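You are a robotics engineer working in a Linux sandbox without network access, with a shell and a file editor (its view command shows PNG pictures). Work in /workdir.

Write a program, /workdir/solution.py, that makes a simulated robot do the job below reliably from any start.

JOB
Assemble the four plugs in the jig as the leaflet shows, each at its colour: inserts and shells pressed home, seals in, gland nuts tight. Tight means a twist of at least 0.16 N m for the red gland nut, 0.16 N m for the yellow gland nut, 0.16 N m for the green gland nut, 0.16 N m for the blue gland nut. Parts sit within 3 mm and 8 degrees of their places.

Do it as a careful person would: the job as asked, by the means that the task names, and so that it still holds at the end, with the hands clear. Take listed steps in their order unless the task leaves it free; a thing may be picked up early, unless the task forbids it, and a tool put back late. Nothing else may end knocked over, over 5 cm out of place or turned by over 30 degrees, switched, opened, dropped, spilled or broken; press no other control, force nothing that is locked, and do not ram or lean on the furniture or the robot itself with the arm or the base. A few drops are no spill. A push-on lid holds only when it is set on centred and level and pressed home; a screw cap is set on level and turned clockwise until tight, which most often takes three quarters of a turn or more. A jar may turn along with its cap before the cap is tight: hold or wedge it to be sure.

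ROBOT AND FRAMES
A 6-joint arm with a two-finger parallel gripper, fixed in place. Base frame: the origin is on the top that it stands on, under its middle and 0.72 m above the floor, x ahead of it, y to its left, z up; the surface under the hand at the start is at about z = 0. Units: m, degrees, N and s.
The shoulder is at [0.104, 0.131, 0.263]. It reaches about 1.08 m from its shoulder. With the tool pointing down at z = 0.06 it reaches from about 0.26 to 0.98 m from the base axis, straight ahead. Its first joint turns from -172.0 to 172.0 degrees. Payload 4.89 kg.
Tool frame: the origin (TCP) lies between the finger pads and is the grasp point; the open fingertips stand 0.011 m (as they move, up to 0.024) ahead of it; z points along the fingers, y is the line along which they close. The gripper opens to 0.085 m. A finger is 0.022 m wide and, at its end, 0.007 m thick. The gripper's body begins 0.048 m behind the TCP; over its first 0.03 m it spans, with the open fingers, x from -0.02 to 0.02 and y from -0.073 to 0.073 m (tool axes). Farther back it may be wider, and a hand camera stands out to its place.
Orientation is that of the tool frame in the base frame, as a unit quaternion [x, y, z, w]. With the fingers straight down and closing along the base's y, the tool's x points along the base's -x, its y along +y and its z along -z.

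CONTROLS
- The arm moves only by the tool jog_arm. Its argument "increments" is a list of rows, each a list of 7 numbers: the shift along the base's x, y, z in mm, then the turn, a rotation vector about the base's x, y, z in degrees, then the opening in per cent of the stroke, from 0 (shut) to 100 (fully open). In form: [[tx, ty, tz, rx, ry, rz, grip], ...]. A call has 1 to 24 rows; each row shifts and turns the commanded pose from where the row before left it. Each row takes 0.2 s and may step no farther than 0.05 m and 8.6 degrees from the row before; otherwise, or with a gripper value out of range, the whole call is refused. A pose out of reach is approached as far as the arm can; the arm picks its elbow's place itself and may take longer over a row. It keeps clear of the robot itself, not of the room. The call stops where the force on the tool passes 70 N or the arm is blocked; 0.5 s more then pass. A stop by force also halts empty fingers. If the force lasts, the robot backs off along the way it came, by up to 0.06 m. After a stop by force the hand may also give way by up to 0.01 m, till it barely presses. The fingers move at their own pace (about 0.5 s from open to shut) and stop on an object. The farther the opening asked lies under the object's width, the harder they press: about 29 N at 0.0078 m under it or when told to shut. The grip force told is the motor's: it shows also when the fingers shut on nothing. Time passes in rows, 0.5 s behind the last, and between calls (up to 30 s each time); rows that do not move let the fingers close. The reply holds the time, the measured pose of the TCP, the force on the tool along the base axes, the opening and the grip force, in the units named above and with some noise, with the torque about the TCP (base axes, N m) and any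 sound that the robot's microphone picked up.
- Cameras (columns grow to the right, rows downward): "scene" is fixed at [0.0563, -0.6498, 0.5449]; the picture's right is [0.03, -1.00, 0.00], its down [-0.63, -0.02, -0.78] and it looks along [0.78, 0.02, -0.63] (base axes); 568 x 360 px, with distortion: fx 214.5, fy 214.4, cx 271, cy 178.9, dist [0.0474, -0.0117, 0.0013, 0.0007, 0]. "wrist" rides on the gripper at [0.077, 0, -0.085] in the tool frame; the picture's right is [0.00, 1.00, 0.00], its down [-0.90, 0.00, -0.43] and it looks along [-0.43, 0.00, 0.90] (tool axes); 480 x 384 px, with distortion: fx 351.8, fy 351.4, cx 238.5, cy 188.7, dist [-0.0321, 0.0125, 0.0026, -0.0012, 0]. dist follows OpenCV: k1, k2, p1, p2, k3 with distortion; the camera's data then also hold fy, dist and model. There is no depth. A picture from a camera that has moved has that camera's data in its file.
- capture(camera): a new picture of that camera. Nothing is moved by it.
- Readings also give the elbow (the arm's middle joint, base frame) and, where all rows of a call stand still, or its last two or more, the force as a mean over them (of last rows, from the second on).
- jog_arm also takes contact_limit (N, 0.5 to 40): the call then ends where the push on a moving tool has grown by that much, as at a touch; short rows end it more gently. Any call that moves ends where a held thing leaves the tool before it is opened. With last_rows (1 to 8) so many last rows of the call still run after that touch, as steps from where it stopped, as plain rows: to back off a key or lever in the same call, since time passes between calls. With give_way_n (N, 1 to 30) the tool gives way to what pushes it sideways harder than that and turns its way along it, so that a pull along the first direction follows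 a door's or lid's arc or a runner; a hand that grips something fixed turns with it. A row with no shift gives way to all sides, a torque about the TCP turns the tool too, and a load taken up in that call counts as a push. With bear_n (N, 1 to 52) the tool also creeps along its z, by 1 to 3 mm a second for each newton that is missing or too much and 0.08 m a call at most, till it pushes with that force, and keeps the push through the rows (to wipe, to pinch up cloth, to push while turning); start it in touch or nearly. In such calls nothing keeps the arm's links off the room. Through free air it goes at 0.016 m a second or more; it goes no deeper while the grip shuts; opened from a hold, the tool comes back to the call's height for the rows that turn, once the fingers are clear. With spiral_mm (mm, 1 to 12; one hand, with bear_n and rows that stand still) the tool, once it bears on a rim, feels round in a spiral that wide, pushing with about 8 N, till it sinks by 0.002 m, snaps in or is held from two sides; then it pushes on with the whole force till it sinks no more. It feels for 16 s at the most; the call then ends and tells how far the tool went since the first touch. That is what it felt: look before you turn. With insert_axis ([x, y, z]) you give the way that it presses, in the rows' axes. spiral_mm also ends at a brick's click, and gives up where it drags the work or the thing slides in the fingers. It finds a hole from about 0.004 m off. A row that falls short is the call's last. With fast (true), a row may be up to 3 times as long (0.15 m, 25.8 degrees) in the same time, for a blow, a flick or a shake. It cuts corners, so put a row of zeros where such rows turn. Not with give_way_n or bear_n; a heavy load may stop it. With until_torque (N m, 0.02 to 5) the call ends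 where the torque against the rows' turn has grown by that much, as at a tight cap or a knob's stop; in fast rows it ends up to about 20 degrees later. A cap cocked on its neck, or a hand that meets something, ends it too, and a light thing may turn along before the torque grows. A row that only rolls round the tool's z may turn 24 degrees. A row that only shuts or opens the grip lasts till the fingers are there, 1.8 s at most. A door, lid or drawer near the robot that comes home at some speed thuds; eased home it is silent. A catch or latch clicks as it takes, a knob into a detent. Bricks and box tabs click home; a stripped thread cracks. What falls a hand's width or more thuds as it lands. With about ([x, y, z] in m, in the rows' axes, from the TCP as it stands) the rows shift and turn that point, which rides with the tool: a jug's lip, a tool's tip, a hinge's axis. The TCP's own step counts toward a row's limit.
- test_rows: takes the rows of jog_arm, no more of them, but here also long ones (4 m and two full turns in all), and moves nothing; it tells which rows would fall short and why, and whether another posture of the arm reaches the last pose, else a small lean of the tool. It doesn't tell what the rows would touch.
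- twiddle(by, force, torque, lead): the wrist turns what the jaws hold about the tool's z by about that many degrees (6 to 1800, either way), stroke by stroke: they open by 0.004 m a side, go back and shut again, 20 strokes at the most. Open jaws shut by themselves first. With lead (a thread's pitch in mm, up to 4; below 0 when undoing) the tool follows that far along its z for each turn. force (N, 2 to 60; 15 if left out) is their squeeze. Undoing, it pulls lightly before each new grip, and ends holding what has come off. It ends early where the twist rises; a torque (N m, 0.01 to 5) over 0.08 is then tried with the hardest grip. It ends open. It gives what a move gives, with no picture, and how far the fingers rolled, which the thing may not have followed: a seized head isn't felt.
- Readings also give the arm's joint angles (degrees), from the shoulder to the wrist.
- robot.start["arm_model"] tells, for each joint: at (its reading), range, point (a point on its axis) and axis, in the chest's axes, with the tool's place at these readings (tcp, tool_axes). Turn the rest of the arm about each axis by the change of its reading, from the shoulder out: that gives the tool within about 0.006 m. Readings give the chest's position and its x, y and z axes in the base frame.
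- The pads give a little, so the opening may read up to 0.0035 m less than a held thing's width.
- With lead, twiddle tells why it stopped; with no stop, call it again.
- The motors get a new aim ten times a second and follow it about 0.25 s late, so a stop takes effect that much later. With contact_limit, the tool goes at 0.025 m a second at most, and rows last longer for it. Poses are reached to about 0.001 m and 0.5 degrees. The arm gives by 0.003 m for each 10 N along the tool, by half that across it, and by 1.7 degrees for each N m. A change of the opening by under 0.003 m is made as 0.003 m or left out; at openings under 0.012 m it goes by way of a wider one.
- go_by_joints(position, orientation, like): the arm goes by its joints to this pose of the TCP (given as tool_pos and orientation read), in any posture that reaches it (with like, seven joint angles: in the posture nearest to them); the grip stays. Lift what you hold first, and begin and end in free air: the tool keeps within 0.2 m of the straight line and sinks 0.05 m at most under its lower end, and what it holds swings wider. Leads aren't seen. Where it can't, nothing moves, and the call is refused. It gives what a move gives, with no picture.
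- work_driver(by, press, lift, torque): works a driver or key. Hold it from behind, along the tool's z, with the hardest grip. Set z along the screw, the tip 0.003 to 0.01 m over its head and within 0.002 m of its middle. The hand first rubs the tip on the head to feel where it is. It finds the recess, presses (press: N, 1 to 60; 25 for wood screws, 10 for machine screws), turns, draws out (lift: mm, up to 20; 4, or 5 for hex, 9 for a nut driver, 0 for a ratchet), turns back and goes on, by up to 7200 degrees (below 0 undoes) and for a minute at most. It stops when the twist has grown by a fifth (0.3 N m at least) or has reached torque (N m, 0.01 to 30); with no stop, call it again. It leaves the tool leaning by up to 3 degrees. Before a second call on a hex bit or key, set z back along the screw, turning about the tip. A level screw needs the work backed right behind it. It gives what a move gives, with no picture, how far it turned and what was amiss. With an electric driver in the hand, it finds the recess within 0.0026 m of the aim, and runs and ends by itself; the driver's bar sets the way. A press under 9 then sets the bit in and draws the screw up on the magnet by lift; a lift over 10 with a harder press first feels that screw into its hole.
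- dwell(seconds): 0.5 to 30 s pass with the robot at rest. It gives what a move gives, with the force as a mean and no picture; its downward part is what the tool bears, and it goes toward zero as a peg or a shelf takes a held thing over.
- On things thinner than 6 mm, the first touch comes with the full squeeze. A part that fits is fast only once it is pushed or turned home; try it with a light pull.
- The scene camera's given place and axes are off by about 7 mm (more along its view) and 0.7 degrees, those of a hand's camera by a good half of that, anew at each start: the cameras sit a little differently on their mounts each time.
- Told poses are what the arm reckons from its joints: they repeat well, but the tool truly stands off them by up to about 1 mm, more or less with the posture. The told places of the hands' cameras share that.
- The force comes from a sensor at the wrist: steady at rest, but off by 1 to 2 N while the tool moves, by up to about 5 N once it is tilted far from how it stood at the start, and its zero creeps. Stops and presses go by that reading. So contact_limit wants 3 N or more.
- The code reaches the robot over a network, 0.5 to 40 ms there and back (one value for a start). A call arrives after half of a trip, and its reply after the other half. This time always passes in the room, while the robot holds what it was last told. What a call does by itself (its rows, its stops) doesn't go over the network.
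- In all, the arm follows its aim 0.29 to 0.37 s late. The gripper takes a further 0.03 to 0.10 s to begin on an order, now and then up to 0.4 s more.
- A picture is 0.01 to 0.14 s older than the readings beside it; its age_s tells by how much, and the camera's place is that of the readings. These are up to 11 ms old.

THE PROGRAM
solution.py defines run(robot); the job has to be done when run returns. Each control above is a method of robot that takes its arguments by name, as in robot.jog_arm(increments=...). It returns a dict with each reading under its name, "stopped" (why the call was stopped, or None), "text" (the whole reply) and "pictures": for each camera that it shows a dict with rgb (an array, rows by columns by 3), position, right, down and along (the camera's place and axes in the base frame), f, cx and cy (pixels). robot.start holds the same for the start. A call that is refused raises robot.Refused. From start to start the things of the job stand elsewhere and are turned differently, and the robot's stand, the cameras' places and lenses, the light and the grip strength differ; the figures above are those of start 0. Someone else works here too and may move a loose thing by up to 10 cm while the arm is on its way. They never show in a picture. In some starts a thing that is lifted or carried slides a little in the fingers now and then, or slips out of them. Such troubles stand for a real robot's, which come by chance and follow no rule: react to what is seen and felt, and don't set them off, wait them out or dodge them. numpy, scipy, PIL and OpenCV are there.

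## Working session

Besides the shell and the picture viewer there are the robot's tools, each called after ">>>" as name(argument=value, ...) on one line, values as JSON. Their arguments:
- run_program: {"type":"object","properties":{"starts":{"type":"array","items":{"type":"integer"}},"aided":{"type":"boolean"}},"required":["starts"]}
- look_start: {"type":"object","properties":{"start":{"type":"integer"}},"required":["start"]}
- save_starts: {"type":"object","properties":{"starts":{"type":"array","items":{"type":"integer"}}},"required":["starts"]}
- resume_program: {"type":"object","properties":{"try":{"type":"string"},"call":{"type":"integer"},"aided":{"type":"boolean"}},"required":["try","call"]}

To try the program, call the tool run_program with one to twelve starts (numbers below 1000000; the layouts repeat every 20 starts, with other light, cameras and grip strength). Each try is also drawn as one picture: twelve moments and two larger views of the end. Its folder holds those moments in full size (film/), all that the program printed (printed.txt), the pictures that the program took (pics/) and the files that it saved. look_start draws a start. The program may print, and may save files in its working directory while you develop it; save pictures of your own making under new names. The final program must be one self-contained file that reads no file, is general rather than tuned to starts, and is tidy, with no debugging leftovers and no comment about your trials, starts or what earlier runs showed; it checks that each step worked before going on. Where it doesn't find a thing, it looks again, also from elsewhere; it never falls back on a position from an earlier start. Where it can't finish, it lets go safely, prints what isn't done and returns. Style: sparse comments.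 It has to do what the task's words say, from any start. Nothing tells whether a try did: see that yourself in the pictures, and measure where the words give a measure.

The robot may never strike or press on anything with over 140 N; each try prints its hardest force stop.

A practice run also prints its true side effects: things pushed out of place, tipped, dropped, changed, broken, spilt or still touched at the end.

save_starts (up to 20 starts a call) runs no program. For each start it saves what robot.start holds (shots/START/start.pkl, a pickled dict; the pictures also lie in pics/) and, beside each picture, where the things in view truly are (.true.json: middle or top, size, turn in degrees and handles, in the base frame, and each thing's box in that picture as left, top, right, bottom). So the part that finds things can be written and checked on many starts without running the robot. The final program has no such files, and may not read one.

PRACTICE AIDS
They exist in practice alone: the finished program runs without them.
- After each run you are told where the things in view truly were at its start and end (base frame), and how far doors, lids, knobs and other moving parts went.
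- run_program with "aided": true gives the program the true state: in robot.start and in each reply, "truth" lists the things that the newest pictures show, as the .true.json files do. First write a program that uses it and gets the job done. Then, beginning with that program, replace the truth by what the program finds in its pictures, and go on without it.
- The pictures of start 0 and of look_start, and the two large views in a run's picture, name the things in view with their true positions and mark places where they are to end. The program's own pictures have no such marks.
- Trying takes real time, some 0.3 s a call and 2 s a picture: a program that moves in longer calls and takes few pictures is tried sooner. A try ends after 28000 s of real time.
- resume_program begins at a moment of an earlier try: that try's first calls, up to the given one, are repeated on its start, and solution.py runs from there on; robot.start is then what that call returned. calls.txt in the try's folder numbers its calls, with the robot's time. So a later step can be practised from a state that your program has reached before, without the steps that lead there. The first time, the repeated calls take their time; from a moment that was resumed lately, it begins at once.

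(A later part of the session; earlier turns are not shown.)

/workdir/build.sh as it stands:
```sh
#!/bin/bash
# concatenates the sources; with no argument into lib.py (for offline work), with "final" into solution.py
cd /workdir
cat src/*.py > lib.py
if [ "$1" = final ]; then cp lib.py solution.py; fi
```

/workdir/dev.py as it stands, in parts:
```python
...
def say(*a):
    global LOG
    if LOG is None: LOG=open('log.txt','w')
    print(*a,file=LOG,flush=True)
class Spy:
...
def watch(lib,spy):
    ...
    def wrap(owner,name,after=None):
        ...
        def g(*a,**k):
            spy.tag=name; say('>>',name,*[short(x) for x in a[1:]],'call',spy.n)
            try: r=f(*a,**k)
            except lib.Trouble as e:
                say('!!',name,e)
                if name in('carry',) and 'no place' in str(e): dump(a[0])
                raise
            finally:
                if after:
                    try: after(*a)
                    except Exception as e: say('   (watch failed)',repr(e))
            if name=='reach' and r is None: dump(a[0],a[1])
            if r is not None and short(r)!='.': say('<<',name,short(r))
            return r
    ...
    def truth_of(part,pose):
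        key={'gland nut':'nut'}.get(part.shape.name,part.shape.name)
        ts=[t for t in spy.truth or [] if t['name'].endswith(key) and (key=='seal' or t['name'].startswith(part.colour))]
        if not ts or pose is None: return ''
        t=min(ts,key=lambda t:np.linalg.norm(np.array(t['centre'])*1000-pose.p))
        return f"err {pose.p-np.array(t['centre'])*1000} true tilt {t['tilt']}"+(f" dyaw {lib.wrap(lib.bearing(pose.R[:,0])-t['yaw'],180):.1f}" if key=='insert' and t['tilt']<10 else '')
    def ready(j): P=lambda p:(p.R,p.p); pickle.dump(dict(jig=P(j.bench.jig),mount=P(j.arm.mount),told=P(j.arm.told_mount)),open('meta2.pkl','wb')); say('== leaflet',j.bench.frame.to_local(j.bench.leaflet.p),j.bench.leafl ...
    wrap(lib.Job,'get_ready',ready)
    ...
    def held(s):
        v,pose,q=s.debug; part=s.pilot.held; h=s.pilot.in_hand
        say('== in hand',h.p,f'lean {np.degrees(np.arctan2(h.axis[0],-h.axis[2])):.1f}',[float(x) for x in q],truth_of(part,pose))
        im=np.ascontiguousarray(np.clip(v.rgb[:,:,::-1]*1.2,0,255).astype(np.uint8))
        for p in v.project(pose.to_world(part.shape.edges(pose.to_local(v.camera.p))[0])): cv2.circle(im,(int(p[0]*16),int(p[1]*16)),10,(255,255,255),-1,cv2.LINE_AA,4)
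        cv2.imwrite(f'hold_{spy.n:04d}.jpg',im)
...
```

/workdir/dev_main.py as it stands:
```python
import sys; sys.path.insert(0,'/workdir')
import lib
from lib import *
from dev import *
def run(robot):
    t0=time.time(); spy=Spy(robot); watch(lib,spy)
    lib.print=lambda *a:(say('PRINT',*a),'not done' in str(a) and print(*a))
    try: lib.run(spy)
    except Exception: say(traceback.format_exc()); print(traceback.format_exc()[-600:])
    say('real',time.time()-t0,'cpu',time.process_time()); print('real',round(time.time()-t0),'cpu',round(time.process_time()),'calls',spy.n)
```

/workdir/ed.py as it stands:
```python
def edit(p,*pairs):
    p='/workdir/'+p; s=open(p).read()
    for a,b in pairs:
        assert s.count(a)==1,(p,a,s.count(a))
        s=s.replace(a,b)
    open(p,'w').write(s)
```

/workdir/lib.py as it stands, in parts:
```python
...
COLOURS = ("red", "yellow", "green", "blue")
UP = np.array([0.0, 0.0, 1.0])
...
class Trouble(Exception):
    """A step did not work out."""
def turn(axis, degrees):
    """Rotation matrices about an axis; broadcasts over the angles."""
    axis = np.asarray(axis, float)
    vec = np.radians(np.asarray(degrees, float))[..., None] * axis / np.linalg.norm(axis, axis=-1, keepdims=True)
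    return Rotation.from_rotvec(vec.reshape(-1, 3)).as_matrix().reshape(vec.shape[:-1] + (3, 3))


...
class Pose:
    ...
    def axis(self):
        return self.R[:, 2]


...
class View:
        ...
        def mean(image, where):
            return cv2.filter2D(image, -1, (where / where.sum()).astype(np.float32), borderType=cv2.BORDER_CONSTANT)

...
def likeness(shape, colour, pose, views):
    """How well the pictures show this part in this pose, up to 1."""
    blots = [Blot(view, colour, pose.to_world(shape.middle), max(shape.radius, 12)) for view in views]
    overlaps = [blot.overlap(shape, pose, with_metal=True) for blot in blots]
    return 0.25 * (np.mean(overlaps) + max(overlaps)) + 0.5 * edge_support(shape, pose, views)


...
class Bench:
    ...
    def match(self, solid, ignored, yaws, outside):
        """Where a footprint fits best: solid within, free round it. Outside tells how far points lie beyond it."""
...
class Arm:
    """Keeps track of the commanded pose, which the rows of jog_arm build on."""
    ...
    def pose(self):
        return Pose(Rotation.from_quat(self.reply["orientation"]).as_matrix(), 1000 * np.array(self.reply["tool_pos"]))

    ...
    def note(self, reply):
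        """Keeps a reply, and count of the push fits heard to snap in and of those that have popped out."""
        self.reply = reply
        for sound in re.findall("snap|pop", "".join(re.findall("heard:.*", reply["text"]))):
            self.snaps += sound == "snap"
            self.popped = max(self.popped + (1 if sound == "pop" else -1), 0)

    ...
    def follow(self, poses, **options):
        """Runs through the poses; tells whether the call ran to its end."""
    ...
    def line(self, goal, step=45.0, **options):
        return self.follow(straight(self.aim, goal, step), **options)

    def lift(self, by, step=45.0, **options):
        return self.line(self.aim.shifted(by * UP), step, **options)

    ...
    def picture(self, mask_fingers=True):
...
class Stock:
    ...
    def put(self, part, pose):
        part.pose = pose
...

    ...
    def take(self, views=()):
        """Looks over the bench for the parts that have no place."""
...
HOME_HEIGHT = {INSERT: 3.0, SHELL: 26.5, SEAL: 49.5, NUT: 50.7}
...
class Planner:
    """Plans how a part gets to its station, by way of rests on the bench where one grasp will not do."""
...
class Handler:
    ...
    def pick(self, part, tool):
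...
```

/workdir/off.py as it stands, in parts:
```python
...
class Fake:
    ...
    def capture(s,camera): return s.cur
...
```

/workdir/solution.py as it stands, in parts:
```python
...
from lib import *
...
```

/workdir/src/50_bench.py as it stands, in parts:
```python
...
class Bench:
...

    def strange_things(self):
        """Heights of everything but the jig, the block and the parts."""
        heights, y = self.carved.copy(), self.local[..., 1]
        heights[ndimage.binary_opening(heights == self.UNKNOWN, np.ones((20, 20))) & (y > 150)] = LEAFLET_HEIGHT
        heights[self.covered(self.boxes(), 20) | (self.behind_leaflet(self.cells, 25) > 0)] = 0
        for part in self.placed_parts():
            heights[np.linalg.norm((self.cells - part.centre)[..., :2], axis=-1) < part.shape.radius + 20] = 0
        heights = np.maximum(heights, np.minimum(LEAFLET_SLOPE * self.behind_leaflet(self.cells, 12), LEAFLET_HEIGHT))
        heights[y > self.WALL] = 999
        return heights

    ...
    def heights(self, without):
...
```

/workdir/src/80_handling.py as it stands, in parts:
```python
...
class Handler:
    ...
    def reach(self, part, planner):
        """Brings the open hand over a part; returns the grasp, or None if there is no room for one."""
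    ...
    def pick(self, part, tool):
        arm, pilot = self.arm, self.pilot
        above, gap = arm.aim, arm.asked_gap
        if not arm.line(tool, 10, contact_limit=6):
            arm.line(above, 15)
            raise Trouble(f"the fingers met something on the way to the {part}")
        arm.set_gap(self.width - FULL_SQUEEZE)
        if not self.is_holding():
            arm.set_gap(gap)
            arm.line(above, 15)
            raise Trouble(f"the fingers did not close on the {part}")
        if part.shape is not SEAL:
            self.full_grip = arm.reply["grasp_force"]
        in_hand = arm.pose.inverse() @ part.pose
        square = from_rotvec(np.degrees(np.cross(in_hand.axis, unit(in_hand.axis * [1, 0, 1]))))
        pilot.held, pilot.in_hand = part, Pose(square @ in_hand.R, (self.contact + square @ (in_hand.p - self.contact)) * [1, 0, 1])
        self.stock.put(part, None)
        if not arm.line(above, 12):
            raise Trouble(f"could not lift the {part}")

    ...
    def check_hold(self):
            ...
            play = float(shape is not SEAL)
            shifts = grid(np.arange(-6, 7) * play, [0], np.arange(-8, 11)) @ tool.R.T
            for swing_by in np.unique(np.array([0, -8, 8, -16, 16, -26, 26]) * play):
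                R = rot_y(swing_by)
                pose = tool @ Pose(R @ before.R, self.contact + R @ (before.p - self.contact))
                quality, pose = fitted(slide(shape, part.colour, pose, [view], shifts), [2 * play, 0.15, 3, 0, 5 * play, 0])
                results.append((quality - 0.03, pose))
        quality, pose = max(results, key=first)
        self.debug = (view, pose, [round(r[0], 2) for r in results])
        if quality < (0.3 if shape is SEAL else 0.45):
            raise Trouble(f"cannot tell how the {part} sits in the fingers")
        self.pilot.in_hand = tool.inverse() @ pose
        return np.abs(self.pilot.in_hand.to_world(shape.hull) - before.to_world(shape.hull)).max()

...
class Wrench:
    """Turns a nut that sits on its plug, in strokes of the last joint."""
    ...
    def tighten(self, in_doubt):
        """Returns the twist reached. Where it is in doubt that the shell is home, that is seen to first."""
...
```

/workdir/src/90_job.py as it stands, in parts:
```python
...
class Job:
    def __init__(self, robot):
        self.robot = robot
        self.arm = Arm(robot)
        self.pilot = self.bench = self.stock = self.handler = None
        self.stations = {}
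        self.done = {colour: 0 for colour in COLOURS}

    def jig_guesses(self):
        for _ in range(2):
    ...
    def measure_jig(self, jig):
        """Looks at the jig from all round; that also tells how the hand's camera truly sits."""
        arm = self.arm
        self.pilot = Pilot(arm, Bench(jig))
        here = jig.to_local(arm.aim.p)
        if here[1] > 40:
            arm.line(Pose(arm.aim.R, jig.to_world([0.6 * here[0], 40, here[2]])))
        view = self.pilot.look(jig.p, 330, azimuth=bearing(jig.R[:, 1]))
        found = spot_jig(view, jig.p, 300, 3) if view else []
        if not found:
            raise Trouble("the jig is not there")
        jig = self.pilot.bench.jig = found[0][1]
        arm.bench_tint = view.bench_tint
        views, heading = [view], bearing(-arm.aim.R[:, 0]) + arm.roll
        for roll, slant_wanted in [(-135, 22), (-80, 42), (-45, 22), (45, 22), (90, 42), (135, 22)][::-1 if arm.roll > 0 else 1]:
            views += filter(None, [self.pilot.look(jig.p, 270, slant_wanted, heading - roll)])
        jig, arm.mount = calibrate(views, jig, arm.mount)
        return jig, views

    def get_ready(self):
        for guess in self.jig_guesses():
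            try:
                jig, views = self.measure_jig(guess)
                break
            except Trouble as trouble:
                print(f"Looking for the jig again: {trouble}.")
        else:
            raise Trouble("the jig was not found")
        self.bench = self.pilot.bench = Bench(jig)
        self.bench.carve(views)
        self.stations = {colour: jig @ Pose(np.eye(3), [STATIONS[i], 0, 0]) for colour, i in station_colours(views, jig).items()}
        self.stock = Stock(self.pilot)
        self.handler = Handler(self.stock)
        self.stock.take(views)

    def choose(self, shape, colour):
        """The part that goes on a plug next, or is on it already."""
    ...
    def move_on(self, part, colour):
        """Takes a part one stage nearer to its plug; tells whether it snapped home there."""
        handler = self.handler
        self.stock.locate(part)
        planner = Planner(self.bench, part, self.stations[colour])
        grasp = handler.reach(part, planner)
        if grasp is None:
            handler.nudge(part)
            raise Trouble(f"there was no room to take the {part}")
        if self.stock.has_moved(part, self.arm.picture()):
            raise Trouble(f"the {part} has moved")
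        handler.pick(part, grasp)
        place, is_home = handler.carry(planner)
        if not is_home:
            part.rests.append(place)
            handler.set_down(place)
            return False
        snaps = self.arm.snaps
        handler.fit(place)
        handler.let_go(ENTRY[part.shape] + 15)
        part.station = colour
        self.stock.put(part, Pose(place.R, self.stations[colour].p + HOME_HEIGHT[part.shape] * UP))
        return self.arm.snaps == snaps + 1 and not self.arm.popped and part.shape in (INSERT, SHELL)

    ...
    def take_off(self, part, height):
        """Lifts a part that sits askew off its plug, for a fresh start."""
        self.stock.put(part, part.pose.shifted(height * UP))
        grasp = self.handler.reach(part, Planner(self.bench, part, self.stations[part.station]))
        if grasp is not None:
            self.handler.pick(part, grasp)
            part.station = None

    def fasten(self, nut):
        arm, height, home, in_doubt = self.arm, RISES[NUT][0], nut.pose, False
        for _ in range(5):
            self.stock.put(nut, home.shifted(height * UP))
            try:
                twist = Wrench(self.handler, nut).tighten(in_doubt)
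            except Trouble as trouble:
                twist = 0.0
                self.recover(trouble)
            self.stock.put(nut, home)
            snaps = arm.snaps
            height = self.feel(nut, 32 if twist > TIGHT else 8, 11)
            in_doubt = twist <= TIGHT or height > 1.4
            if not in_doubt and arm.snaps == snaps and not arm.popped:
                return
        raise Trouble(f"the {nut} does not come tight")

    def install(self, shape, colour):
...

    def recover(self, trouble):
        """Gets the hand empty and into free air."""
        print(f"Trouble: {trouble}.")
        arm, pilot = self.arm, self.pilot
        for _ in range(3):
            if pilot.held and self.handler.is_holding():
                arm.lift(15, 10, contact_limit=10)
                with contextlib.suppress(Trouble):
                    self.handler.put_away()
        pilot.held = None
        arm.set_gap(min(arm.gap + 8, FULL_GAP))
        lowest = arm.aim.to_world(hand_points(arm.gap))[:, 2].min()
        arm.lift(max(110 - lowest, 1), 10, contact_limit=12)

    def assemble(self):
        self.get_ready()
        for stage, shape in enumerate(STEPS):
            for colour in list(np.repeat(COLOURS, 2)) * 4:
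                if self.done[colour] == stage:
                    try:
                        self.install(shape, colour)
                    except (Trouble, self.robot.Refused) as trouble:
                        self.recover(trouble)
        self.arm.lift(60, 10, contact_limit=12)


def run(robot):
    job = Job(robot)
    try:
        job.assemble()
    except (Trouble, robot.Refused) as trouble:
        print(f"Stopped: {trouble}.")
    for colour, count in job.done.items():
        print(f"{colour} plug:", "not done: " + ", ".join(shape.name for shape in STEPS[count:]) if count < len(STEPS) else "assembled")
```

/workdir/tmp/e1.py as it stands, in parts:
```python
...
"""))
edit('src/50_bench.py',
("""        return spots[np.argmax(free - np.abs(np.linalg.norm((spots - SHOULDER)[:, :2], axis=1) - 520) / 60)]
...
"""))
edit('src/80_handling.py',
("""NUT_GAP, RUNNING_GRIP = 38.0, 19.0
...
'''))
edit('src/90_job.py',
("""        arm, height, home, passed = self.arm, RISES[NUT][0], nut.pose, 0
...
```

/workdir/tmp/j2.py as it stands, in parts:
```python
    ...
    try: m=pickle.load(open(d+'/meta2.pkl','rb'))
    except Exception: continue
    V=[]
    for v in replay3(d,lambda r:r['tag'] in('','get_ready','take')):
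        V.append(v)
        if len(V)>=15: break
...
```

```bash
cd /workdir; cat > tmp/e3.py <<'EOF'
from ed import edit
edit('src/50_bench.py',
("""    def strange_things(self):
""","""    def round_about(self, part):
        return np.linalg.norm((self.cells - part.centre)[..., :2], axis=-1) < part.shape.radius + 20

    def strange_things(self):
"""),
("""            heights[np.linalg.norm((self.cells - part.centre)[..., :2], axis=-1) < part.shape.radius + 20] = 0
""","""            heights[self.round_about(part)] = 0
"""))
edit('src/80_handling.py',
("""        self.stock.put(part, None)
        if not arm.line(above, 12):
""","""        self.bench.carved[self.bench.round_about(part)] = 0
        self.stock.put(part, None)
        if not arm.line(above, 12):
"""))
EOF
PYTHONPATH=. python3 tmp/e3.py && ./build.sh; sed -n 85,135p runs/020_start12/log.txt | cut -c1-170; ls runs | tail -12; cat runs/024*/printed.txt | cut -c1-220 | head -50
```

```text
81 t=115 jog 2  [ 257.1 -457.1   59.1] F [-2.8, -2.3, 2.5] T [-0.01, -0.05, -0.05] gap 30.8 30.6 j6 131.5 
>> let_go 34.00 call 81
82 t=116 jog 2  [ 257.1 -456.3   58. ] F [-0.1, -0.1, 0.7] T [-0.01, -0.05, -0.02] gap 43.5 0.0 j6 131.5 
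83 t=118 jog 3  [ 257.2 -456.1   92.2] F [-0.3, -0.4, 0.5] T [0.04, -0.06, -0.05] gap 43.5 0.0 j6 131.5 
<< move_on True
>> install insert yellow call 83
>> move_on yellow insert yellow call 83
>> locate yellow insert call 83
85 t=120 jog 7  [ 214.4 -211.1  124.5] F [0.0, -0.6, 1.0] T [0.05, -0.05, -0.03] gap 85.3 0.1 j6 147.9 
86 capture locate
88 t=123 jog 9  [ 250.3 -193.5  116.3] F [-1.1, -0.5, 1.4] T [0.05, -0.28, -0.05] gap 85.3 0.0 j6 119.5 
89 capture locate
== located yellow insert <208.1 -202.9 28.0 tilt 0.7 x@94> err [ 0.1 -0.9  0. ] true tilt 0 dyaw 0.1
>> reach yellow insert . call 89
91 t=127 jog 8  [ 208.3 -202.7   84.8] F [-0.1, -0.3, 1.0] T [0.0, -0.07, -0.04] gap 43.5 0.1 j6 148.4 
<< reach <208.3 -202.8 57.6 tilt 160.5 x@-41>
93 capture reach
>> has_moved yellow insert . call 93
== hover yellow insert 0.83 err [ 0.1 -0.9  0. ] true tilt 0 dyaw 0.1
<< has_moved False
>> pick yellow insert <208.3 -202.8 57.6 tilt 160.5 x@-41> call 93
94 t=129 jog 3 {'contact_limit': 6} [ 208.3 -202.9   57.9] F [-0.1, -0.9, 1.7] T [0.04, -0.1, -0.06] gap 43.2 0.1 j6 148.4 
95 t=131 jog 2  [ 208.4 -202.8   58.1] F [-0.5, -0.2, 0.8] T [-0.01, -0.12, -0.07] gap 30.8 30.7 j6 148.4 
96 t=132 jog 3  [ 208.2 -202.3   84.9] F [0.1, -0.7, -1.2] T [0.08, -0.04, -0.06] gap 30.8 30.4 j6 148.4 
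>> carry . call 96
>> check_hold call 96
97 capture check_hold
== in hand [ 7.9 -0.1 28.7] lean -9.4 [0.63, 0.56, 0.67, 0.67, 0.6, 0.52, 0.51, 0.39] err [ 0.5 -0.   0.2] true tilt 10
<< check_hold 6.32
99 t=136 jog 11  [ 261.5 -444.7  130.3] F [0.3, 0.2, 1.2] T [-0.07, 0.01, 0.0] gap 21.9 0.2 j6 145.5 heard: thud / stopped in row 8: the held thing left the tool; the com
!! carry the arm was stopped on its way: stopped in row 8: the held thing left the tool; the commanded pose is now the measured one
!! move_on the arm was stopped on its way: stopped in row 8: the held thing left the tool; the commanded pose is now the measured one
!! install the arm was stopped on its way: stopped in row 8: the held thing left the tool; the commanded pose is now the measured one
>> recover . call 99
PRINT Trouble: the arm was stopped on its way: stopped in row 8: the held thing left the tool; the commanded pose is now the measured one.
100 t=138 jog 2  [ 261.6 -444.6  130.1] F [0.0, 0.2, 1.0] T [-0.06, -0.04, 0.0] gap 30.0 0.2 j6 145.5 
101 t=139 jog 1 {'contact_limit': 12} [ 261.4 -444.5  135.2] F [-0.3, 0.0, 0.9] T [-0.03, -0.08, -0.04] gap 30.0 0.1 j6 145.5 
>> install insert yellow call 101
>> take call 101
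103 t=140 jog 4  [ 225.2 -433.2  274. ] F [0.6, -0.1, 0.0] T [0.02, 0.08, -0.02] gap 85.3 0.1 j6 125.0 
104 t=141 go_ 0  [ 225.3 -433.1  274.2] F [0.5, 0.1, 0.2] T [-0.02, 0.06, -0.01] gap 85.3 0.1 j6 125.0 
105 capture take
107 t=144 jog 9  [ 279.3 -220.6  273.9] F [0.4, 0.1, 0.2] T [0.0, 0.03, -0.01] gap 85.3 0.0 j6 80.9 
108 capture take
110 t=147 jog 8  [491.8 -52.8 235.6] F [-0.3, 0.2, 0.0] T [-0.02, -0.09, 0.0] gap 85.3 0.1 j6 92.6 
111 capture take
113 t=151 jog 14  [ 440.3 -345.2  273.7] F [-0.3, -0.1, -0.3] T [0.01, -0.07, 0.0] gap 85.3 0.0 j6 2.7 
114 capture take
116 t=154 jog 10  [ 395.4 -708.8  273.9] F [-0.1, 0.6, 0.3] T [-0.08, -0.02, -0.01] gap 85.3 0.0 j6 -44.7 
117 capture take
119 t=156 jog 7  [ 244.2 -890.3  205.3] F [1.5, 0.4, 0.0] T [-0.01, 0.18, -0.04] gap 85.3 0.0 j6 -78.4 
020_start15
020_start16
020_start17
020_start18
020_start19
020_start8
021_start12
022_start12
023_start12
024_start12
025_start17
026_start17
dragged [ 248. -222.   28.] 94.0 0 load [-0.1 -0.7  0.9 -0.1] T [0.03, -0.07, -0.07] gap 46.7
touch at -1.1017969161823231 [ 0.   0.3  1.3 -0. ]
gripped [ 247. -222.   28.] 94.0 0 load [-0.3  1.4  5.7 -0. ] T [0.04, 0.08, -0.02] gap 36.7
30.7
th 5 [ 247. -223.   28.] 94.0 0 load [ 0.4 -0.2  1.1  0. ] T [-0.32, 0.06, 0.0] gap 36.7
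th 15 [ 247. -221.   28.] 93.0 0 load [ 1.1 -3.1  2.1 -0. ] T [0.05, 0.12, -0.02] gap 30.8
th 25 [ 247. -220.   28.] 93.0 0 load [ 0.7 -1.8  8.4  0. ] T [-0.1, 0.11, 0.01] gap 30.8
th 35 [ 247. -219.   28.] 93.0 0 load [ 1.  -3.6  8.8  0. ] T [-0.25, 0.1, 0.02] gap 30.8
th 45 [ 247. -218.   28.] 93.0 0 load [ 1.3 -4.2  5.8  0.1] T [-0.31, 0.11, 0.11] gap 30.8
after [ 247. -218.   28.] 93.0 0 load [-0.3  0.1 -0.3 -0. ] T [0.0, -0.06, -0.01] gap 45.6
[(-0.1, 3.4), (-0.1, 4.1), (-0.2, 7.7), (-0.2, 9.7), (-0.3, 15.1), (-0.3, 16.6), (-0.4, 17.7), (-0.5, 21.7), (-0.5, 24.4), (-0.5, 24.7), (-0.7, 28.4), (-0.8, 31.0), (-0.8, 30.2), (-0.9, 35.0), (-1.0, 37.2), (-1.3, 41.4)]
pushed [ 247. -218.   27.] 93.0 0 load [-2.2  5.2 41.4 -0. ] T [0.22, -0.07, -0.04] gap 0.0
```

```bash
cd /workdir; cat > solution.py <<'EOF'
import sys; sys.path.insert(0,'/workdir')
from lib import *
from dev import *
def run(robot):
    spy=Spy(robot)
    st=dict(robot.start); st['pictures']=spy.capture(camera='wrist')['pictures']; spy.start=st
    arm=Arm(spy); arm.asked_gap=22
    k=[0]
    def truth(tag):
        r=spy.capture(camera='wrist'); ts=[t for t in r['truth'] if t['name']=='yellow insert' or 'lock' in t['name'] or 'rack' in t['name']]
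        print(tag,' '.join(f"{t['name'][-6:]}:{np.array(t['centre'])*1000}/{t['yaw']:.0f}/{t['tilt']}" for t in ts),'z',round(arm.pose.p[2],1),arm.load,arm.reply['wrist_torque'],round(arm.gap,1))
    def down():
        arm.lift(-20,1,contact_limit=3); arm.note(spy.dwell(seconds=1))
    start=arm.aim; truth('start')
    arm.lift(6,2); truth('up')
    for i in range(6): arm.note(spy.dwell(seconds=30))
    truth('dwelt'); down(); truth('down')
    arm.lift(6,2); a=arm.aim; c=np.array([208.2,-202.4,20+6.])
    def about(axis,deg): R=turn(axis,deg); return Pose(R@a.R,c+R@(a.p-c))
    for name,axis in(('pinline',[-0.07,1,0]),('wall',[1,0.07,0])):
        for i in range(3): arm.follow([about(axis,s) for s in(3,-3)*11]+[a])
        truth('rocked '+name)
    down(); truth('down')
EOF
```

```text
(no output)
```

>>> resume_program(try="020_start12", call=95, aided=true)

```text
start 12: the program ran to its end; ended at 355 s after 26 calls; force stops 0; side effects: site yellow insert is still touched; picture: runs/027_start12/film.png
truly, at the start (base frame, m): cord seal middle [0.311, -0.774, 0.009], turned -173.0 degrees; cord seal middle [0.385, -0.721, 0.009], turned -152.0 degrees; cord seal middle [0.422, -0.782, 0.009], turned -56.0 degrees; cord seal middle [0.292, -0.982, 0.009], turned 34.0 degrees; red pin insert middle [0.274, -0.223, 0.027], turned -89.0 degrees; red plug shell middle [0.16, -0.811, 0.022], turned -54.0 degrees; red gland nut middle [0.318, -0.357, 0.011], turned -61.0 degrees; yellow pin insert middle [0.208, -0.202, 0.028], turned 94.0 degrees; yellow plug shell middle [0.254, -0.93, 0.022], turned -116.0 degrees; yellow gland nut middle [0.405, -0.425, 0.011], turned -88.0 degrees; green pin insert middle [0.274, -0.289, 0.027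], turned -89.0 degrees; green plug shell middle [0.163, -0.714, 0.022], turned -36.0 degrees; green gland nut middle [0.416, -0.338, 0.011], turned -100.0 degrees; blue pin insert middle [0.229, -0.37, 0.022], turned 47.0 degrees; blue plug shell middle [0.335, -0.825, 0.022], turned -85.0 degrees; blue gland nut middle [0.508, -0.293, 0.011], turned 88.0 degrees
truly, at the end (base frame, m): cord seal middle [0.311, -0.774, 0.009], turned -173.0 degrees; cord seal middle [0.385, -0.721, 0.009], turned -152.0 degrees; cord seal middle [0.422, -0.782, 0.009], turned -56.0 degrees; cord seal middle [0.292, -0.982, 0.009], turned 34.0 degrees; red pin insert middle [0.26, -0.459, 0.029], turned -90.0 degrees; red plug shell middle [0.16, -0.811, 0.022], turned -54.0 degrees; red gland nut middle [0.318, -0.357, 0.011], turned -61.0 degrees; yellow pin insert middle [0.206, -0.202, 0.033], turned 94.0 degrees; yellow plug shell middle [0.254, -0.93, 0.022], turned -116.0 degrees; yellow gland nut middle [0.405, -0.425, 0.011], turned -88.0 degrees; green pin insert middle [0.275, -0.286, 0.028], turned -87.0 degrees; green plug shell middle [0.163, -0.714, 0.022], turned -36.0 degrees; green gland nut middle [0.416, -0.338, 0.011], turned -100.0 degrees; blue pin insert middle [0.229, -0.37, 0.022], turned 47.0 degrees; blue plug shell middle [0.335, -0.825, 0.022], turned -85.0 degrees; blue gland nut middle [0.508, -0.293, 0.011], turned 88.0 degrees
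start  z 58.0 [-0.5 -0.2  0.8 -0.1] [-0.01, -0.12, -0.07] 30.8
up  z 63.2 [-0.2 -0.2 -1.  -0.1] [0.08, -0.03, -0.05] 30.8
dwelt  z 63.4 [-0.4 -0.7 -0.7 -0.1] [0.03, -0.09, -0.09] 30.8
down  z 59.0 [-0.9 -0.6  1.2 -0.1] [-0.16, -0.05, -0.09] 30.8
rocked pinline  z 65.3 [ 0.6 -1.  -0.5 -0. ] [0.02, -0.12, -0.03] 30.8
rocked wall  z 65.6 [-0.1 -1.1 -0.1 -0.1] [0.0, -0.1, -0.1] 30.8
down  z 63.7 [-0.1 -0.6  0.2 -0.1] [0.04, -0.06, -0.06] 30.8
```

```bash
cd /workdir; cat runs/027_start12/log.txt | cut -c1-200; ls runs/027_start12 runs/027_start12/pics
```

```text
1 capture 
2 capture 
3 t=132 jog 3  [ 208.4 -203.4   63.2] F [-0.2, -0.2, -1.0] T [0.08, -0.03, -0.05] gap 30.8 30.2 j6 148.4 
4 capture 
5 t=163 dwe 0 {'seconds': 30} [ 208.4 -203.5   63.3] F [0.1, -1.1, -0.6] T [0.07, -0.04, -0.11] gap 30.8 30.5 j6 148.4 
6 t=193 dwe 0 {'seconds': 30} [ 208.4 -203.5   63.3] F [-0.2, -1.1, -0.9] T [0.08, -0.06, -0.1] gap 30.8 29.9 j6 148.4 
7 t=224 dwe 0 {'seconds': 30} [ 208.4 -203.5   63.3] F [-0.4, -0.7, -1.1] T [0.04, -0.1, -0.09] gap 30.8 30.3 j6 148.4 
8 t=254 dwe 0 {'seconds': 30} [ 208.4 -203.5   63.3] F [-0.3, -0.8, -0.8] T [0.04, -0.08, -0.08] gap 30.8 30.1 j6 148.4 
9 t=285 dwe 0 {'seconds': 30} [ 208.4 -203.5   63.3] F [-0.3, -0.9, -0.8] T [0.07, -0.07, -0.09] gap 30.8 30.2 j6 148.4 
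10 t=316 dwe 0 {'seconds': 30} [ 208.4 -203.5   63.4] F [-0.4, -0.7, -0.7] T [0.03, -0.09, -0.09] gap 30.8 30.5 j6 148.4 
11 capture 
12 t=318 jog 20 {'contact_limit': 3} [ 208.2 -202.9   58.9] F [0.2, -0.4, 0.4] T [-0.05, -0.06, -0.07] gap 30.8 30.1 j6 148.9 stopped in row 7: the force on the tool changed by as much as was asked; t
13 t=319 dwe 0 {'seconds': 1} [ 208.  -203.1   59. ] F [-0.9, -0.6, 1.2] T [-0.16, -0.05, -0.09] gap 30.8 30.5 j6 148.6 
14 capture 
15 t=320 jog 4  [ 208.1 -203.8   64.6] F [0.0, -0.8, -1.4] T [0.12, -0.05, -0.06] gap 30.8 30.6 j6 148.3 
16 t=326 jog 23  [ 208.4 -203.5   65.6] F [-0.5, -0.2, 0.2] T [0.0, -0.14, -0.04] gap 30.8 30.9 j6 148.2 
17 t=331 jog 23  [ 208.1 -203.2   65.7] F [-0.2, 0.0, -0.1] T [-0.06, -0.14, -0.02] gap 30.8 29.9 j6 148.1 
18 t=336 jog 23  [ 208.4 -203.6   65.3] F [0.6, -1.0, -0.5] T [0.02, -0.12, -0.03] gap 30.8 30.4 j6 148.0 
19 capture 
20 t=342 jog 23  [ 207.7 -203.    65.5] F [-0.3, -0.7, -0.1] T [0.0, -0.12, -0.08] gap 30.8 30.4 j6 147.9 
21 t=347 jog 23  [ 207.8 -202.9   65.3] F [-0.2, -1.0, 0.1] T [0.03, -0.14, -0.08] gap 30.8 29.9 j6 148.0 
22 t=352 jog 23  [ 207.6 -203.2   65.6] F [-0.1, -1.1, -0.1] T [0.0, -0.1, -0.1] gap 30.8 30.0 j6 147.8 
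23 capture 
24 t=354 jog 20 {'contact_limit': 3} [ 207.2 -202.9   63.6] F [-0.1, -0.9, -0.4] T [0.05, -0.02, -0.05] gap 30.8 30.3 j6 147.8 stopped in row 5: the force on the tool changed by as much as was asked; 
25 t=355 dwe 0 {'seconds': 1} [ 207.2 -202.8   63.7] F [-0.1, -0.6, 0.2] T [0.04, -0.06, -0.06] gap 30.8 30.2 j6 147.8 
26 capture 
runs/027_start12:
calls.txt
film
film.png
log.txt
pics
printed.txt
shots.pkl
solution.py

runs/027_start12/pics:
114_wrist.json
114_wrist.png
115_wrist.json
115_wrist.png
117_wrist.json
117_wrist.png
130_wrist.json
130_wrist.png
133_wrist.json
133_wrist.png
139_wrist.json
139_wrist.png
143_wrist.json
143_wrist.png
147_wrist.json
147_wrist.png
```

```bash
cd /workdir; cat > solution.py <<'EOF'
import sys; sys.path.insert(0,'/workdir')
from lib import *
from dev import *
def run(robot):
    spy=Spy(robot)
    st=dict(robot.start); st['pictures']=spy.capture(camera='wrist')['pictures']; spy.start=st
    arm=Arm(spy); arm.asked_gap=22
    def state(tag):
        arm.note(spy.dwell(seconds=1))
        print(tag,'z',round(arm.pose.p[2],1),arm.load,arm.reply['wrist_torque'],round(arm.gap,1))
    start=arm.aim; state('start'); c=np.array([208.2,-202.4,15.])
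    arm.lift(3,2); c+=3*UP
    for i in range(7):
        arm.lift(3,2); c+=3*UP; a=arm.aim; state('up')
        def about(axis,deg): R=turn(axis,deg); return Pose(R@a.R,c+R@(a.p-c))
        for i in range(2): arm.follow([about([-0.07,1,0],s) for s in(3.5,-3.5)*11]+[a])
        state('rocked')
    spy.capture(camera='wrist'); spy.capture(camera='scene')
EOF
```

```text
(no output)
```

>>> resume_program(try="020_start12", call=95, aided=true)

```text
start 12: the program ran to its end; ended at 239 s after 40 calls; force stops 0; side effects: site yellow insert is still touched; picture: runs/028_start12/film.png
truly, at the start (base frame, m): cord seal middle [0.311, -0.774, 0.009], turned -173.0 degrees; cord seal middle [0.385, -0.721, 0.009], turned -152.0 degrees; cord seal middle [0.422, -0.782, 0.009], turned -56.0 degrees; cord seal middle [0.292, -0.982, 0.009], turned 34.0 degrees; red pin insert middle [0.274, -0.223, 0.027], turned -89.0 degrees; red plug shell middle [0.16, -0.811, 0.022], turned -54.0 degrees; red gland nut middle [0.318, -0.357, 0.011], turned -61.0 degrees; yellow pin insert middle [0.208, -0.202, 0.028], turned 94.0 degrees; yellow plug shell middle [0.254, -0.93, 0.022], turned -116.0 degrees; yellow gland nut middle [0.405, -0.425, 0.011], turned -88.0 degrees; green pin insert middle [0.274, -0.289, 0.027], turned -89.0 degrees; green plug shell middle [0.163, -0.714, 0.022], turned -36.0 degrees; green gland nut middle [0.416, -0.338, 0.011], turned -100.0 degrees; blue pin insert middle [0.229, -0.37, 0.022], turned 47.0 degrees; blue plug shell middle [0.335, -0.825, 0.022], turned -85.0 degrees; blue gland nut middle [0.508, -0.293, 0.011], turned 88.0 degrees
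truly, at the end (base frame, m): cord seal middle [0.311, -0.774, 0.009], turned -173.0 degrees; cord seal middle [0.385, -0.721, 0.009], turned -152.0 degrees; cord seal middle [0.422, -0.782, 0.009], turned -56.0 degrees; cord seal middle [0.292, -0.982, 0.009], turned 34.0 degrees; red pin insert middle [0.26, -0.459, 0.029], turned -90.0 degrees; red plug shell middle [0.16, -0.811, 0.022], turned -54.0 degrees; red gland nut middle [0.318, -0.357, 0.011], turned -61.0 degrees; yellow pin insert middle [0.207, -0.201, 0.05], turned 105.0 degrees; yellow plug shell middle [0.254, -0.93, 0.022], turned -116.0 degrees; yellow gland nut middle [0.405, -0.425, 0.011], turned -88.0 degrees; green pin insert middle [0.294, -0.265, 0.032], turned -73.0 degrees; green plug shell middle [0.163, -0.714, 0.022], turned -36.0 degrees; green gland nut middle [0.416, -0.338, 0.011], turned -100.0 degrees; blue pin insert middle [0.229, -0.37, 0.022], turned 47.0 degrees; blue plug shell middle [0.335, -0.825, 0.022], turned -85.0 degrees; blue gland nut middle [0.508, -0.293, 0.011], turned 88.0 degrees
start z 57.9 [ 0.3 -0.7  1.2 -0. ] [0.03, 0.01, -0.04] 30.8
up z 64.8 [-0.3 -0.8 -0.7 -0.1] [0.01, -0.1, -0.1] 30.8
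rocked z 63.6 [-0.3  0.   0.  -0.1] [-0.07, -0.13, -0.06] 30.8
up z 66.3 [ 0.  -1.  -1.1 -0.1] [0.05, -0.09, -0.08] 30.8
rocked z 67.1 [ 0.4 -0.7 -0.4 -0. ] [-0.03, -0.06, -0.04] 30.8
up z 69.3 [-0.2 -0.7 -1.2 -0.1] [0.06, -0.09, -0.05] 30.8
rocked z 69.7 [ 0.5 -1.1 -0.7 -0.1] [0.05, -0.06, -0.05] 30.8
up z 72.5 [ 0.1 -0.5 -0.9 -0. ] [0.02, -0.08, -0.03] 30.8
rocked z 72.4 [ 0.4 -1.   0.  -0.1] [0.04, -0.1, -0.05] 30.8
up z 75.4 [-0.5 -0.4 -0.6 -0.1] [0.08, -0.08, -0.06] 30.8
rocked z 75.4 [ 0.6 -0.6 -0.9 -0. ] [0.02, -0.08, -0.03] 30.5
up z 78.4 [-0.5 -0.6 -0.5 -0.1] [0.1, -0.09, -0.07] 30.5
rocked z 78.6 [ 0.5 -0.8 -0.5 -0.1] [0.01, -0.11, -0.05] 30.5
up z 81.1 [ 0.  -0.8 -0.9 -0. ] [0.15, -0.01, -0.04] 30.5
rocked z 81.9 [ 0.  -0.7 -0.4 -0. ] [0.07, -0.12, -0.04] 30.5
```

```bash
cd /workdir; ls runs/028_start12/pics/*.png; python3 - <<'EOF'
import cv2,glob,numpy as np
f=sorted(glob.glob('/workdir/runs/028_start12/pics/*.png'))
w=[cv2.imread(x) for x in f if 'wrist' in x]; s=[cv2.imread(x) for x in f if 'scene' in x][-1]
s=cv2.resize(s[120:300,0:240],None,fx=384/180,fy=384/180,interpolation=cv2.INTER_CUBIC)
cv2.imwrite('/workdir/tmp/m.png',np.hstack([w[-2],w[-1],s]))
EOF
```

```text
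runs/028_start12/pics/114_wrist.png
runs/028_start12/pics/161_wrist.png
runs/028_start12/pics/162_scene.png
```

View /workdir/tmp/m.png

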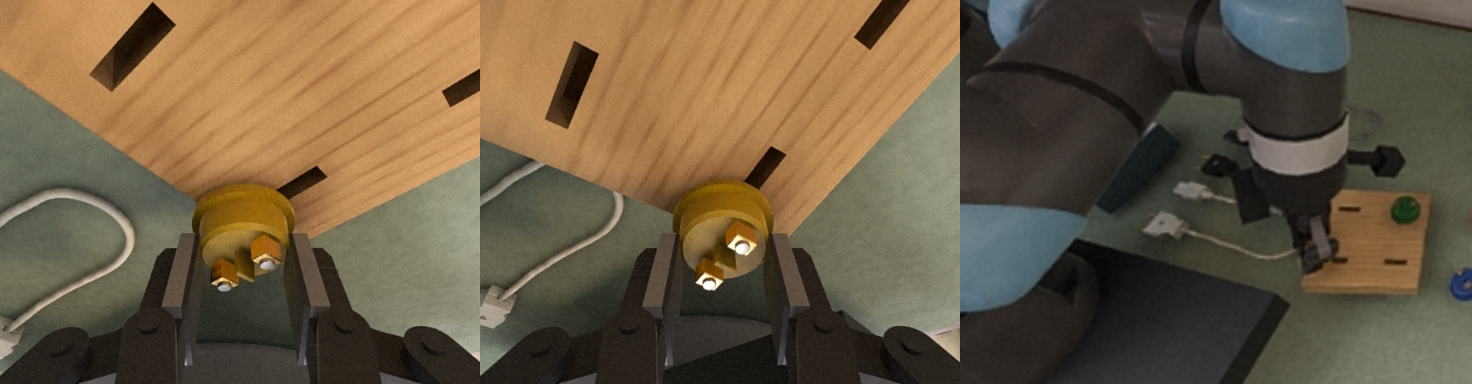

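```bash
cd /workdir; cat > tmp/wt.py <<'EOF'
import re,glob,numpy as np,collections
D=collections.defaultdict(list)
for f in sorted(glob.glob('/workdir/runs/0[12][08]_*/log.txt')):
    L=open(f).read().split('\n'); last=None; before=None
    for i,l in enumerate(L):
        m=re.search(r'F \[(.*?)\] T \[(.*?)\]',l)
        if m: last=np.array(eval(m[1])+eval(m[2]))
        if l.startswith('>> pick'): before=last; name=l
        if l.startswith('>> carry') and before is not None:
            d=last-before; k=[w for w in('insert','shell','seal','nut') if w in name][0]; D[k].append((round(d[2],1),round(float(np.linalg.norm(d[3:5])),2),f.split('/')[-2])); before=None
for k,v in D.items():
    a=np.array([x[0] for x in v]); print(k,len(a),a.mean().round(2),a.std().round(2),sorted(v)[:12])
EOF
python3 tmp/wt.py
```

```text
insert 154 -0.88 0.55 [(np.float64(-3.3), 0.16, '020_start12'), (np.float64(-3.0), 0.18, '020_start12'), (np.float64(-2.6), 0.06, '020_start12'), (np.float64(-2.5), 0.18, '020_start12'), (np.float64(-2.3), 0.12, '020_start12'), (np.float64(-2.3), 0.18, '020_start12'), (np.float64(-2.2), 0.09, '020_start12'), (np.float64(-2.2), 0.18, '020_start12'), (np.float64(-1.8), 0.08, '018_start9'), (np.float64(-1.6), 0.09, '018_start5'), (np.float64(-1.5), 0.02, '020_start14'), (np.float64(-1.5), 0.04, '018_start8')]
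shell 107 -0.74 0.45 [(np.float64(-1.8), 0.08, '018_start6'), (np.float64(-1.7), 0.07, '018_start2'), (np.float64(-1.7), 0.11, '018_start5'), (np.float64(-1.6), 0.08, '020_start13'), (np.float64(-1.5), 0.05, '020_start18'), (np.float64(-1.4), 0.11, '018_start1'), (np.float64(-1.4), 0.19, '018_start5'), (np.float64(-1.3), 0.05, '018_start2'), (np.float64(-1.3), 0.05, '020_start15'), (np.float64(-1.3), 0.08, '018_start9'), (np.float64(-1.3), 0.09, '018_start11'), (np.float64(-1.3), 0.1, '020_start14')]
seal 123 -0.53 0.41 [(np.float64(-1.8), 0.04, '018_start9'), (np.float64(-1.7), 0.04, '020_start1'), (np.float64(-1.4), 0.15, '020_start15'), (np.float64(-1.3), 0.15, '018_start9'), (np.float64(-1.2), 0.05, '018_start5'), (np.float64(-1.2), 0.06, '018_start2'), (np.float64(-1.1), 0.06, '018_start6'), (np.float64(-1.1), 0.06, '020_start13'), (np.float64(-1.1), 0.19, '018_start9'), (np.float64(-1.1), 0.24, '020_start14'), (np.float64(-1.0), 0.02, '020_start13'), (np.float64(-1.0), 0.03, '018_start11')]
nut 131 -0.49 0.46 [(np.float64(-2.2), 0.15, '018_start5'), (np.float64(-2.0), 0.06, '020_start14'), (np.float64(-1.9), 0.0, '020_start17'), (np.float64(-1.6), 0.12, '018_start1'), (np.float64(-1.5), 0.03, '020_start15'), (np.float64(-1.3), 0.06, '018_start4'), (np.float64(-1.2), 0.01, '018_start7'), (np.float64(-1.2), 0.05, '018_start2'), (np.float64(-1.2), 0.08, '018_start5'), (np.float64(-1.1), 0.05, '020_start18'), (np.float64(-1.1), 0.06, '020_start13'), (np.float64(-1.1), 0.08, '020_start18')]
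```

```bash
cd /workdir; cat > tmp/drops.py <<'EOF'
import re,glob,sys,pickle,numpy as np
for f in sorted(sum((glob.glob(f'/workdir/runs/{r}_*/log.txt') for r in sys.argv[1:]),[])):
    L=open(f).read().split('\n'); pick=None
    for i,l in enumerate(L):
        m=re.match(r'(\d+) t=(\d+) \w+ (\d+).*?\[ *([-\d.]+) +([-\d.]+) +([-\d.]+) *\] F',l)
        if m: t=int(m[2]); p=np.array([float(m[k]) for k in(4,5,6)])
        if l.startswith('>> pick'): pick=(l[8:24],t,p)
        if l.startswith('>>'): ph=l.split()[1]
        if 'left the tool' in l and m or ('slipped out' in l and l.startswith('!! check')):
            print(f.split('/')[-2],pick[0],ph,'dt',t-pick[1],'moved',np.round(p-pick[2]),l[l.find('stopped in'):][:18], 'rows',m and m[3])
EOF
python3 tmp/drops.py 017 018 020
```

```text
017_start11 yellow shell . c set_down dt 18 moved [410. 268. -50.] stopped in row 5:  rows 5
017_start2 seal . call 440 check_hold dt 12 moved [-69.  56.  71.] stopped in row 16: rows 24
017_start2 seal . call 594 check_hold dt 22 moved [-125.  217.   70.] stopped in row 18: rows 24
017_start9 seal . call 576 check_hold dt 21 moved [-226.  204.   28.] stopped in row 18: rows 24
018_start1 red insert <587. check_hold dt 9 moved [-2.  1. 54.] stopped in row 10: rows 24
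018_start2 blue gland nut < check_hold dt 9 moved [ -25. -162.  172.] stopped in row 10: rows 22
018_start7 yellow shell <88 recover dt 10 moved [-403.  165.    6.] stopped in row 1:  rows 2
018_start9 blue insert <94. check_hold dt 11 moved [ 102. -119.   15.] stopped in row 12: rows 18
020_start12 yellow insert <2 check_hold dt 9 moved [  53. -242.   46.] stopped in row 8:  rows 11
020_start12 yellow insert <1 check_hold dt 8 moved [162. -23.   8.] stopped in row 6:  rows 6
020_start16 seal <459.6 -317 check_hold dt 7 moved [184. -43.  28.] stopped in row 6:  rows 9
020_start8 red insert <148. set_down dt 11 moved [ -38. -290.  -18.] stopped in row 4:  rows 5
```

```bash
cd /workdir; cat > tmp/e4.py <<'EOF'
from ed import edit
edit('src/80_handling.py',
("""        self.debug = (view, pose, [round(r[0], 2) for r in results])
""",""))
edit('src/90_job.py',
("""        self.done = {colour: 0 for colour in COLOURS}
""","""        self.done = {colour: 0 for colour in COLOURS}
        self.mishaps = (Trouble, robot.Refused, ValueError, cv2.error)
"""),
("""            except Trouble as trouble:
                print(f"Looking for the jig again: {trouble}.")
""","""            except self.mishaps as trouble:
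                print(f"Looking for the jig again: {trouble}.")
"""),
("""        self.stock.take(views)

""","""        self.attempt(self.stock.take, views)

    def count_as_on(self, part, colour, R):
        part.station = colour
        self.stock.put(part, Pose(R, self.stations[colour].p + HOME_HEIGHT[part.shape] * UP))

"""),
("""        if not found:
            raise Trouble(f"the {fitting[0]} was not found")
""","""        if not found:
            # It may have slipped onto its plug; whether it has is felt next.
            self.count_as_on(fitting[0], colour, self.stations[colour].R)
            return fitting[0]
"""),
("""        part.station = colour
        self.stock.put(part, Pose(place.R, self.stations[colour].p + HOME_HEIGHT[part.shape] * UP))
        return""","""        self.count_as_on(part, colour, place.R)
        return"""),
("""        grasp = self.handler.reach(part, Planner(self.bench, part, self.stations[part.station]))
        if grasp is not None:
            self.handler.pick(part, grasp)
            part.station = None
""","""        planner, part.station = Planner(self.bench, part, self.stations[part.station]), None
        grasp = self.handler.reach(part, planner)
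        if grasp is not None:
            self.handler.pick(part, grasp)
"""),
("""            try:
                twist = Wrench(self.handler, nut).tighten(in_doubt)
            except Trouble as trouble:
                twist = 0.0
                self.recover(trouble)
""","""            twist = self.attempt(Wrench(self.handler, nut).tighten, in_doubt) or 0.0
"""),
("""    def recover(self, trouble):
        \"\"\"Gets the hand empty and into free air.\"\"\"
        print(f"Trouble: {trouble}.")
""","""    def attempt(self, step, *arguments):
        try:
            return step(*arguments)
        except self.mishaps as trouble:
            print(f"Trouble: {trouble}.")
            self.recover()
            return None

    def recover(self):
        \"\"\"Gets the hand empty and into free air.\"\"\"
"""),
("""                with contextlib.suppress(Trouble):
""","""                with contextlib.suppress(*self.mishaps):
"""),
("""                    try:
                        self.install(shape, colour)
                    except (Trouble, self.robot.Refused) as trouble:
                        self.recover(trouble)
""","""                    self.attempt(self.install, shape, colour)
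"""),
("""    except (Trouble, robot.Refused) as trouble:
        print(f"Stopped""","""    except job.mishaps as trouble:
        print(f"Stopped"""))
edit('dev.py',
("""        v,pose,q=s.debug; part=s.pilot.held; h=s.pilot.in_hand
        say('== in hand',h.p,f'lean {np.degrees(np.arctan2(h.axis[0],-h.axis[2])):.1f}',[float(x) for x in q],truth_of(part,pose))
""","""        v=s.arm.last_view; part=s.pilot.held; h=s.pilot.in_hand; pose=v.tool@h
        say('== in hand',h.p,f'lean {np.degrees(np.arctan2(h.axis[0],-h.axis[2])):.1f}',round(float(lib.likeness(part.shape,part.colour,pose,[v])),2),truth_of(part,pose))
"""),
("""    def ready(j):""","""    picture=lib.Arm.picture
    def keep(a,*x,**k): a.last_view=picture(a,*x,**k); return a.last_view
    lib.Arm.picture=keep
    def ready(j):"""),
("""            finally:
                if after:""","""            except Exception:
                say('!!! EXC',name,traceback.format_exc()[-500:]); raise
            finally:
                if after:"""))
EOF
PYTHONPATH=. python3 tmp/e4.py && ./build.sh final && python3 -c "import solution" && python3 -m pyflakes solution.py 2>&1 | head
```

```text
python3.13: No module named pyflakes
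```

```bash
cd /workdir; ./build.sh; cp dev_main.py solution.py
```

```text
(no output)
```

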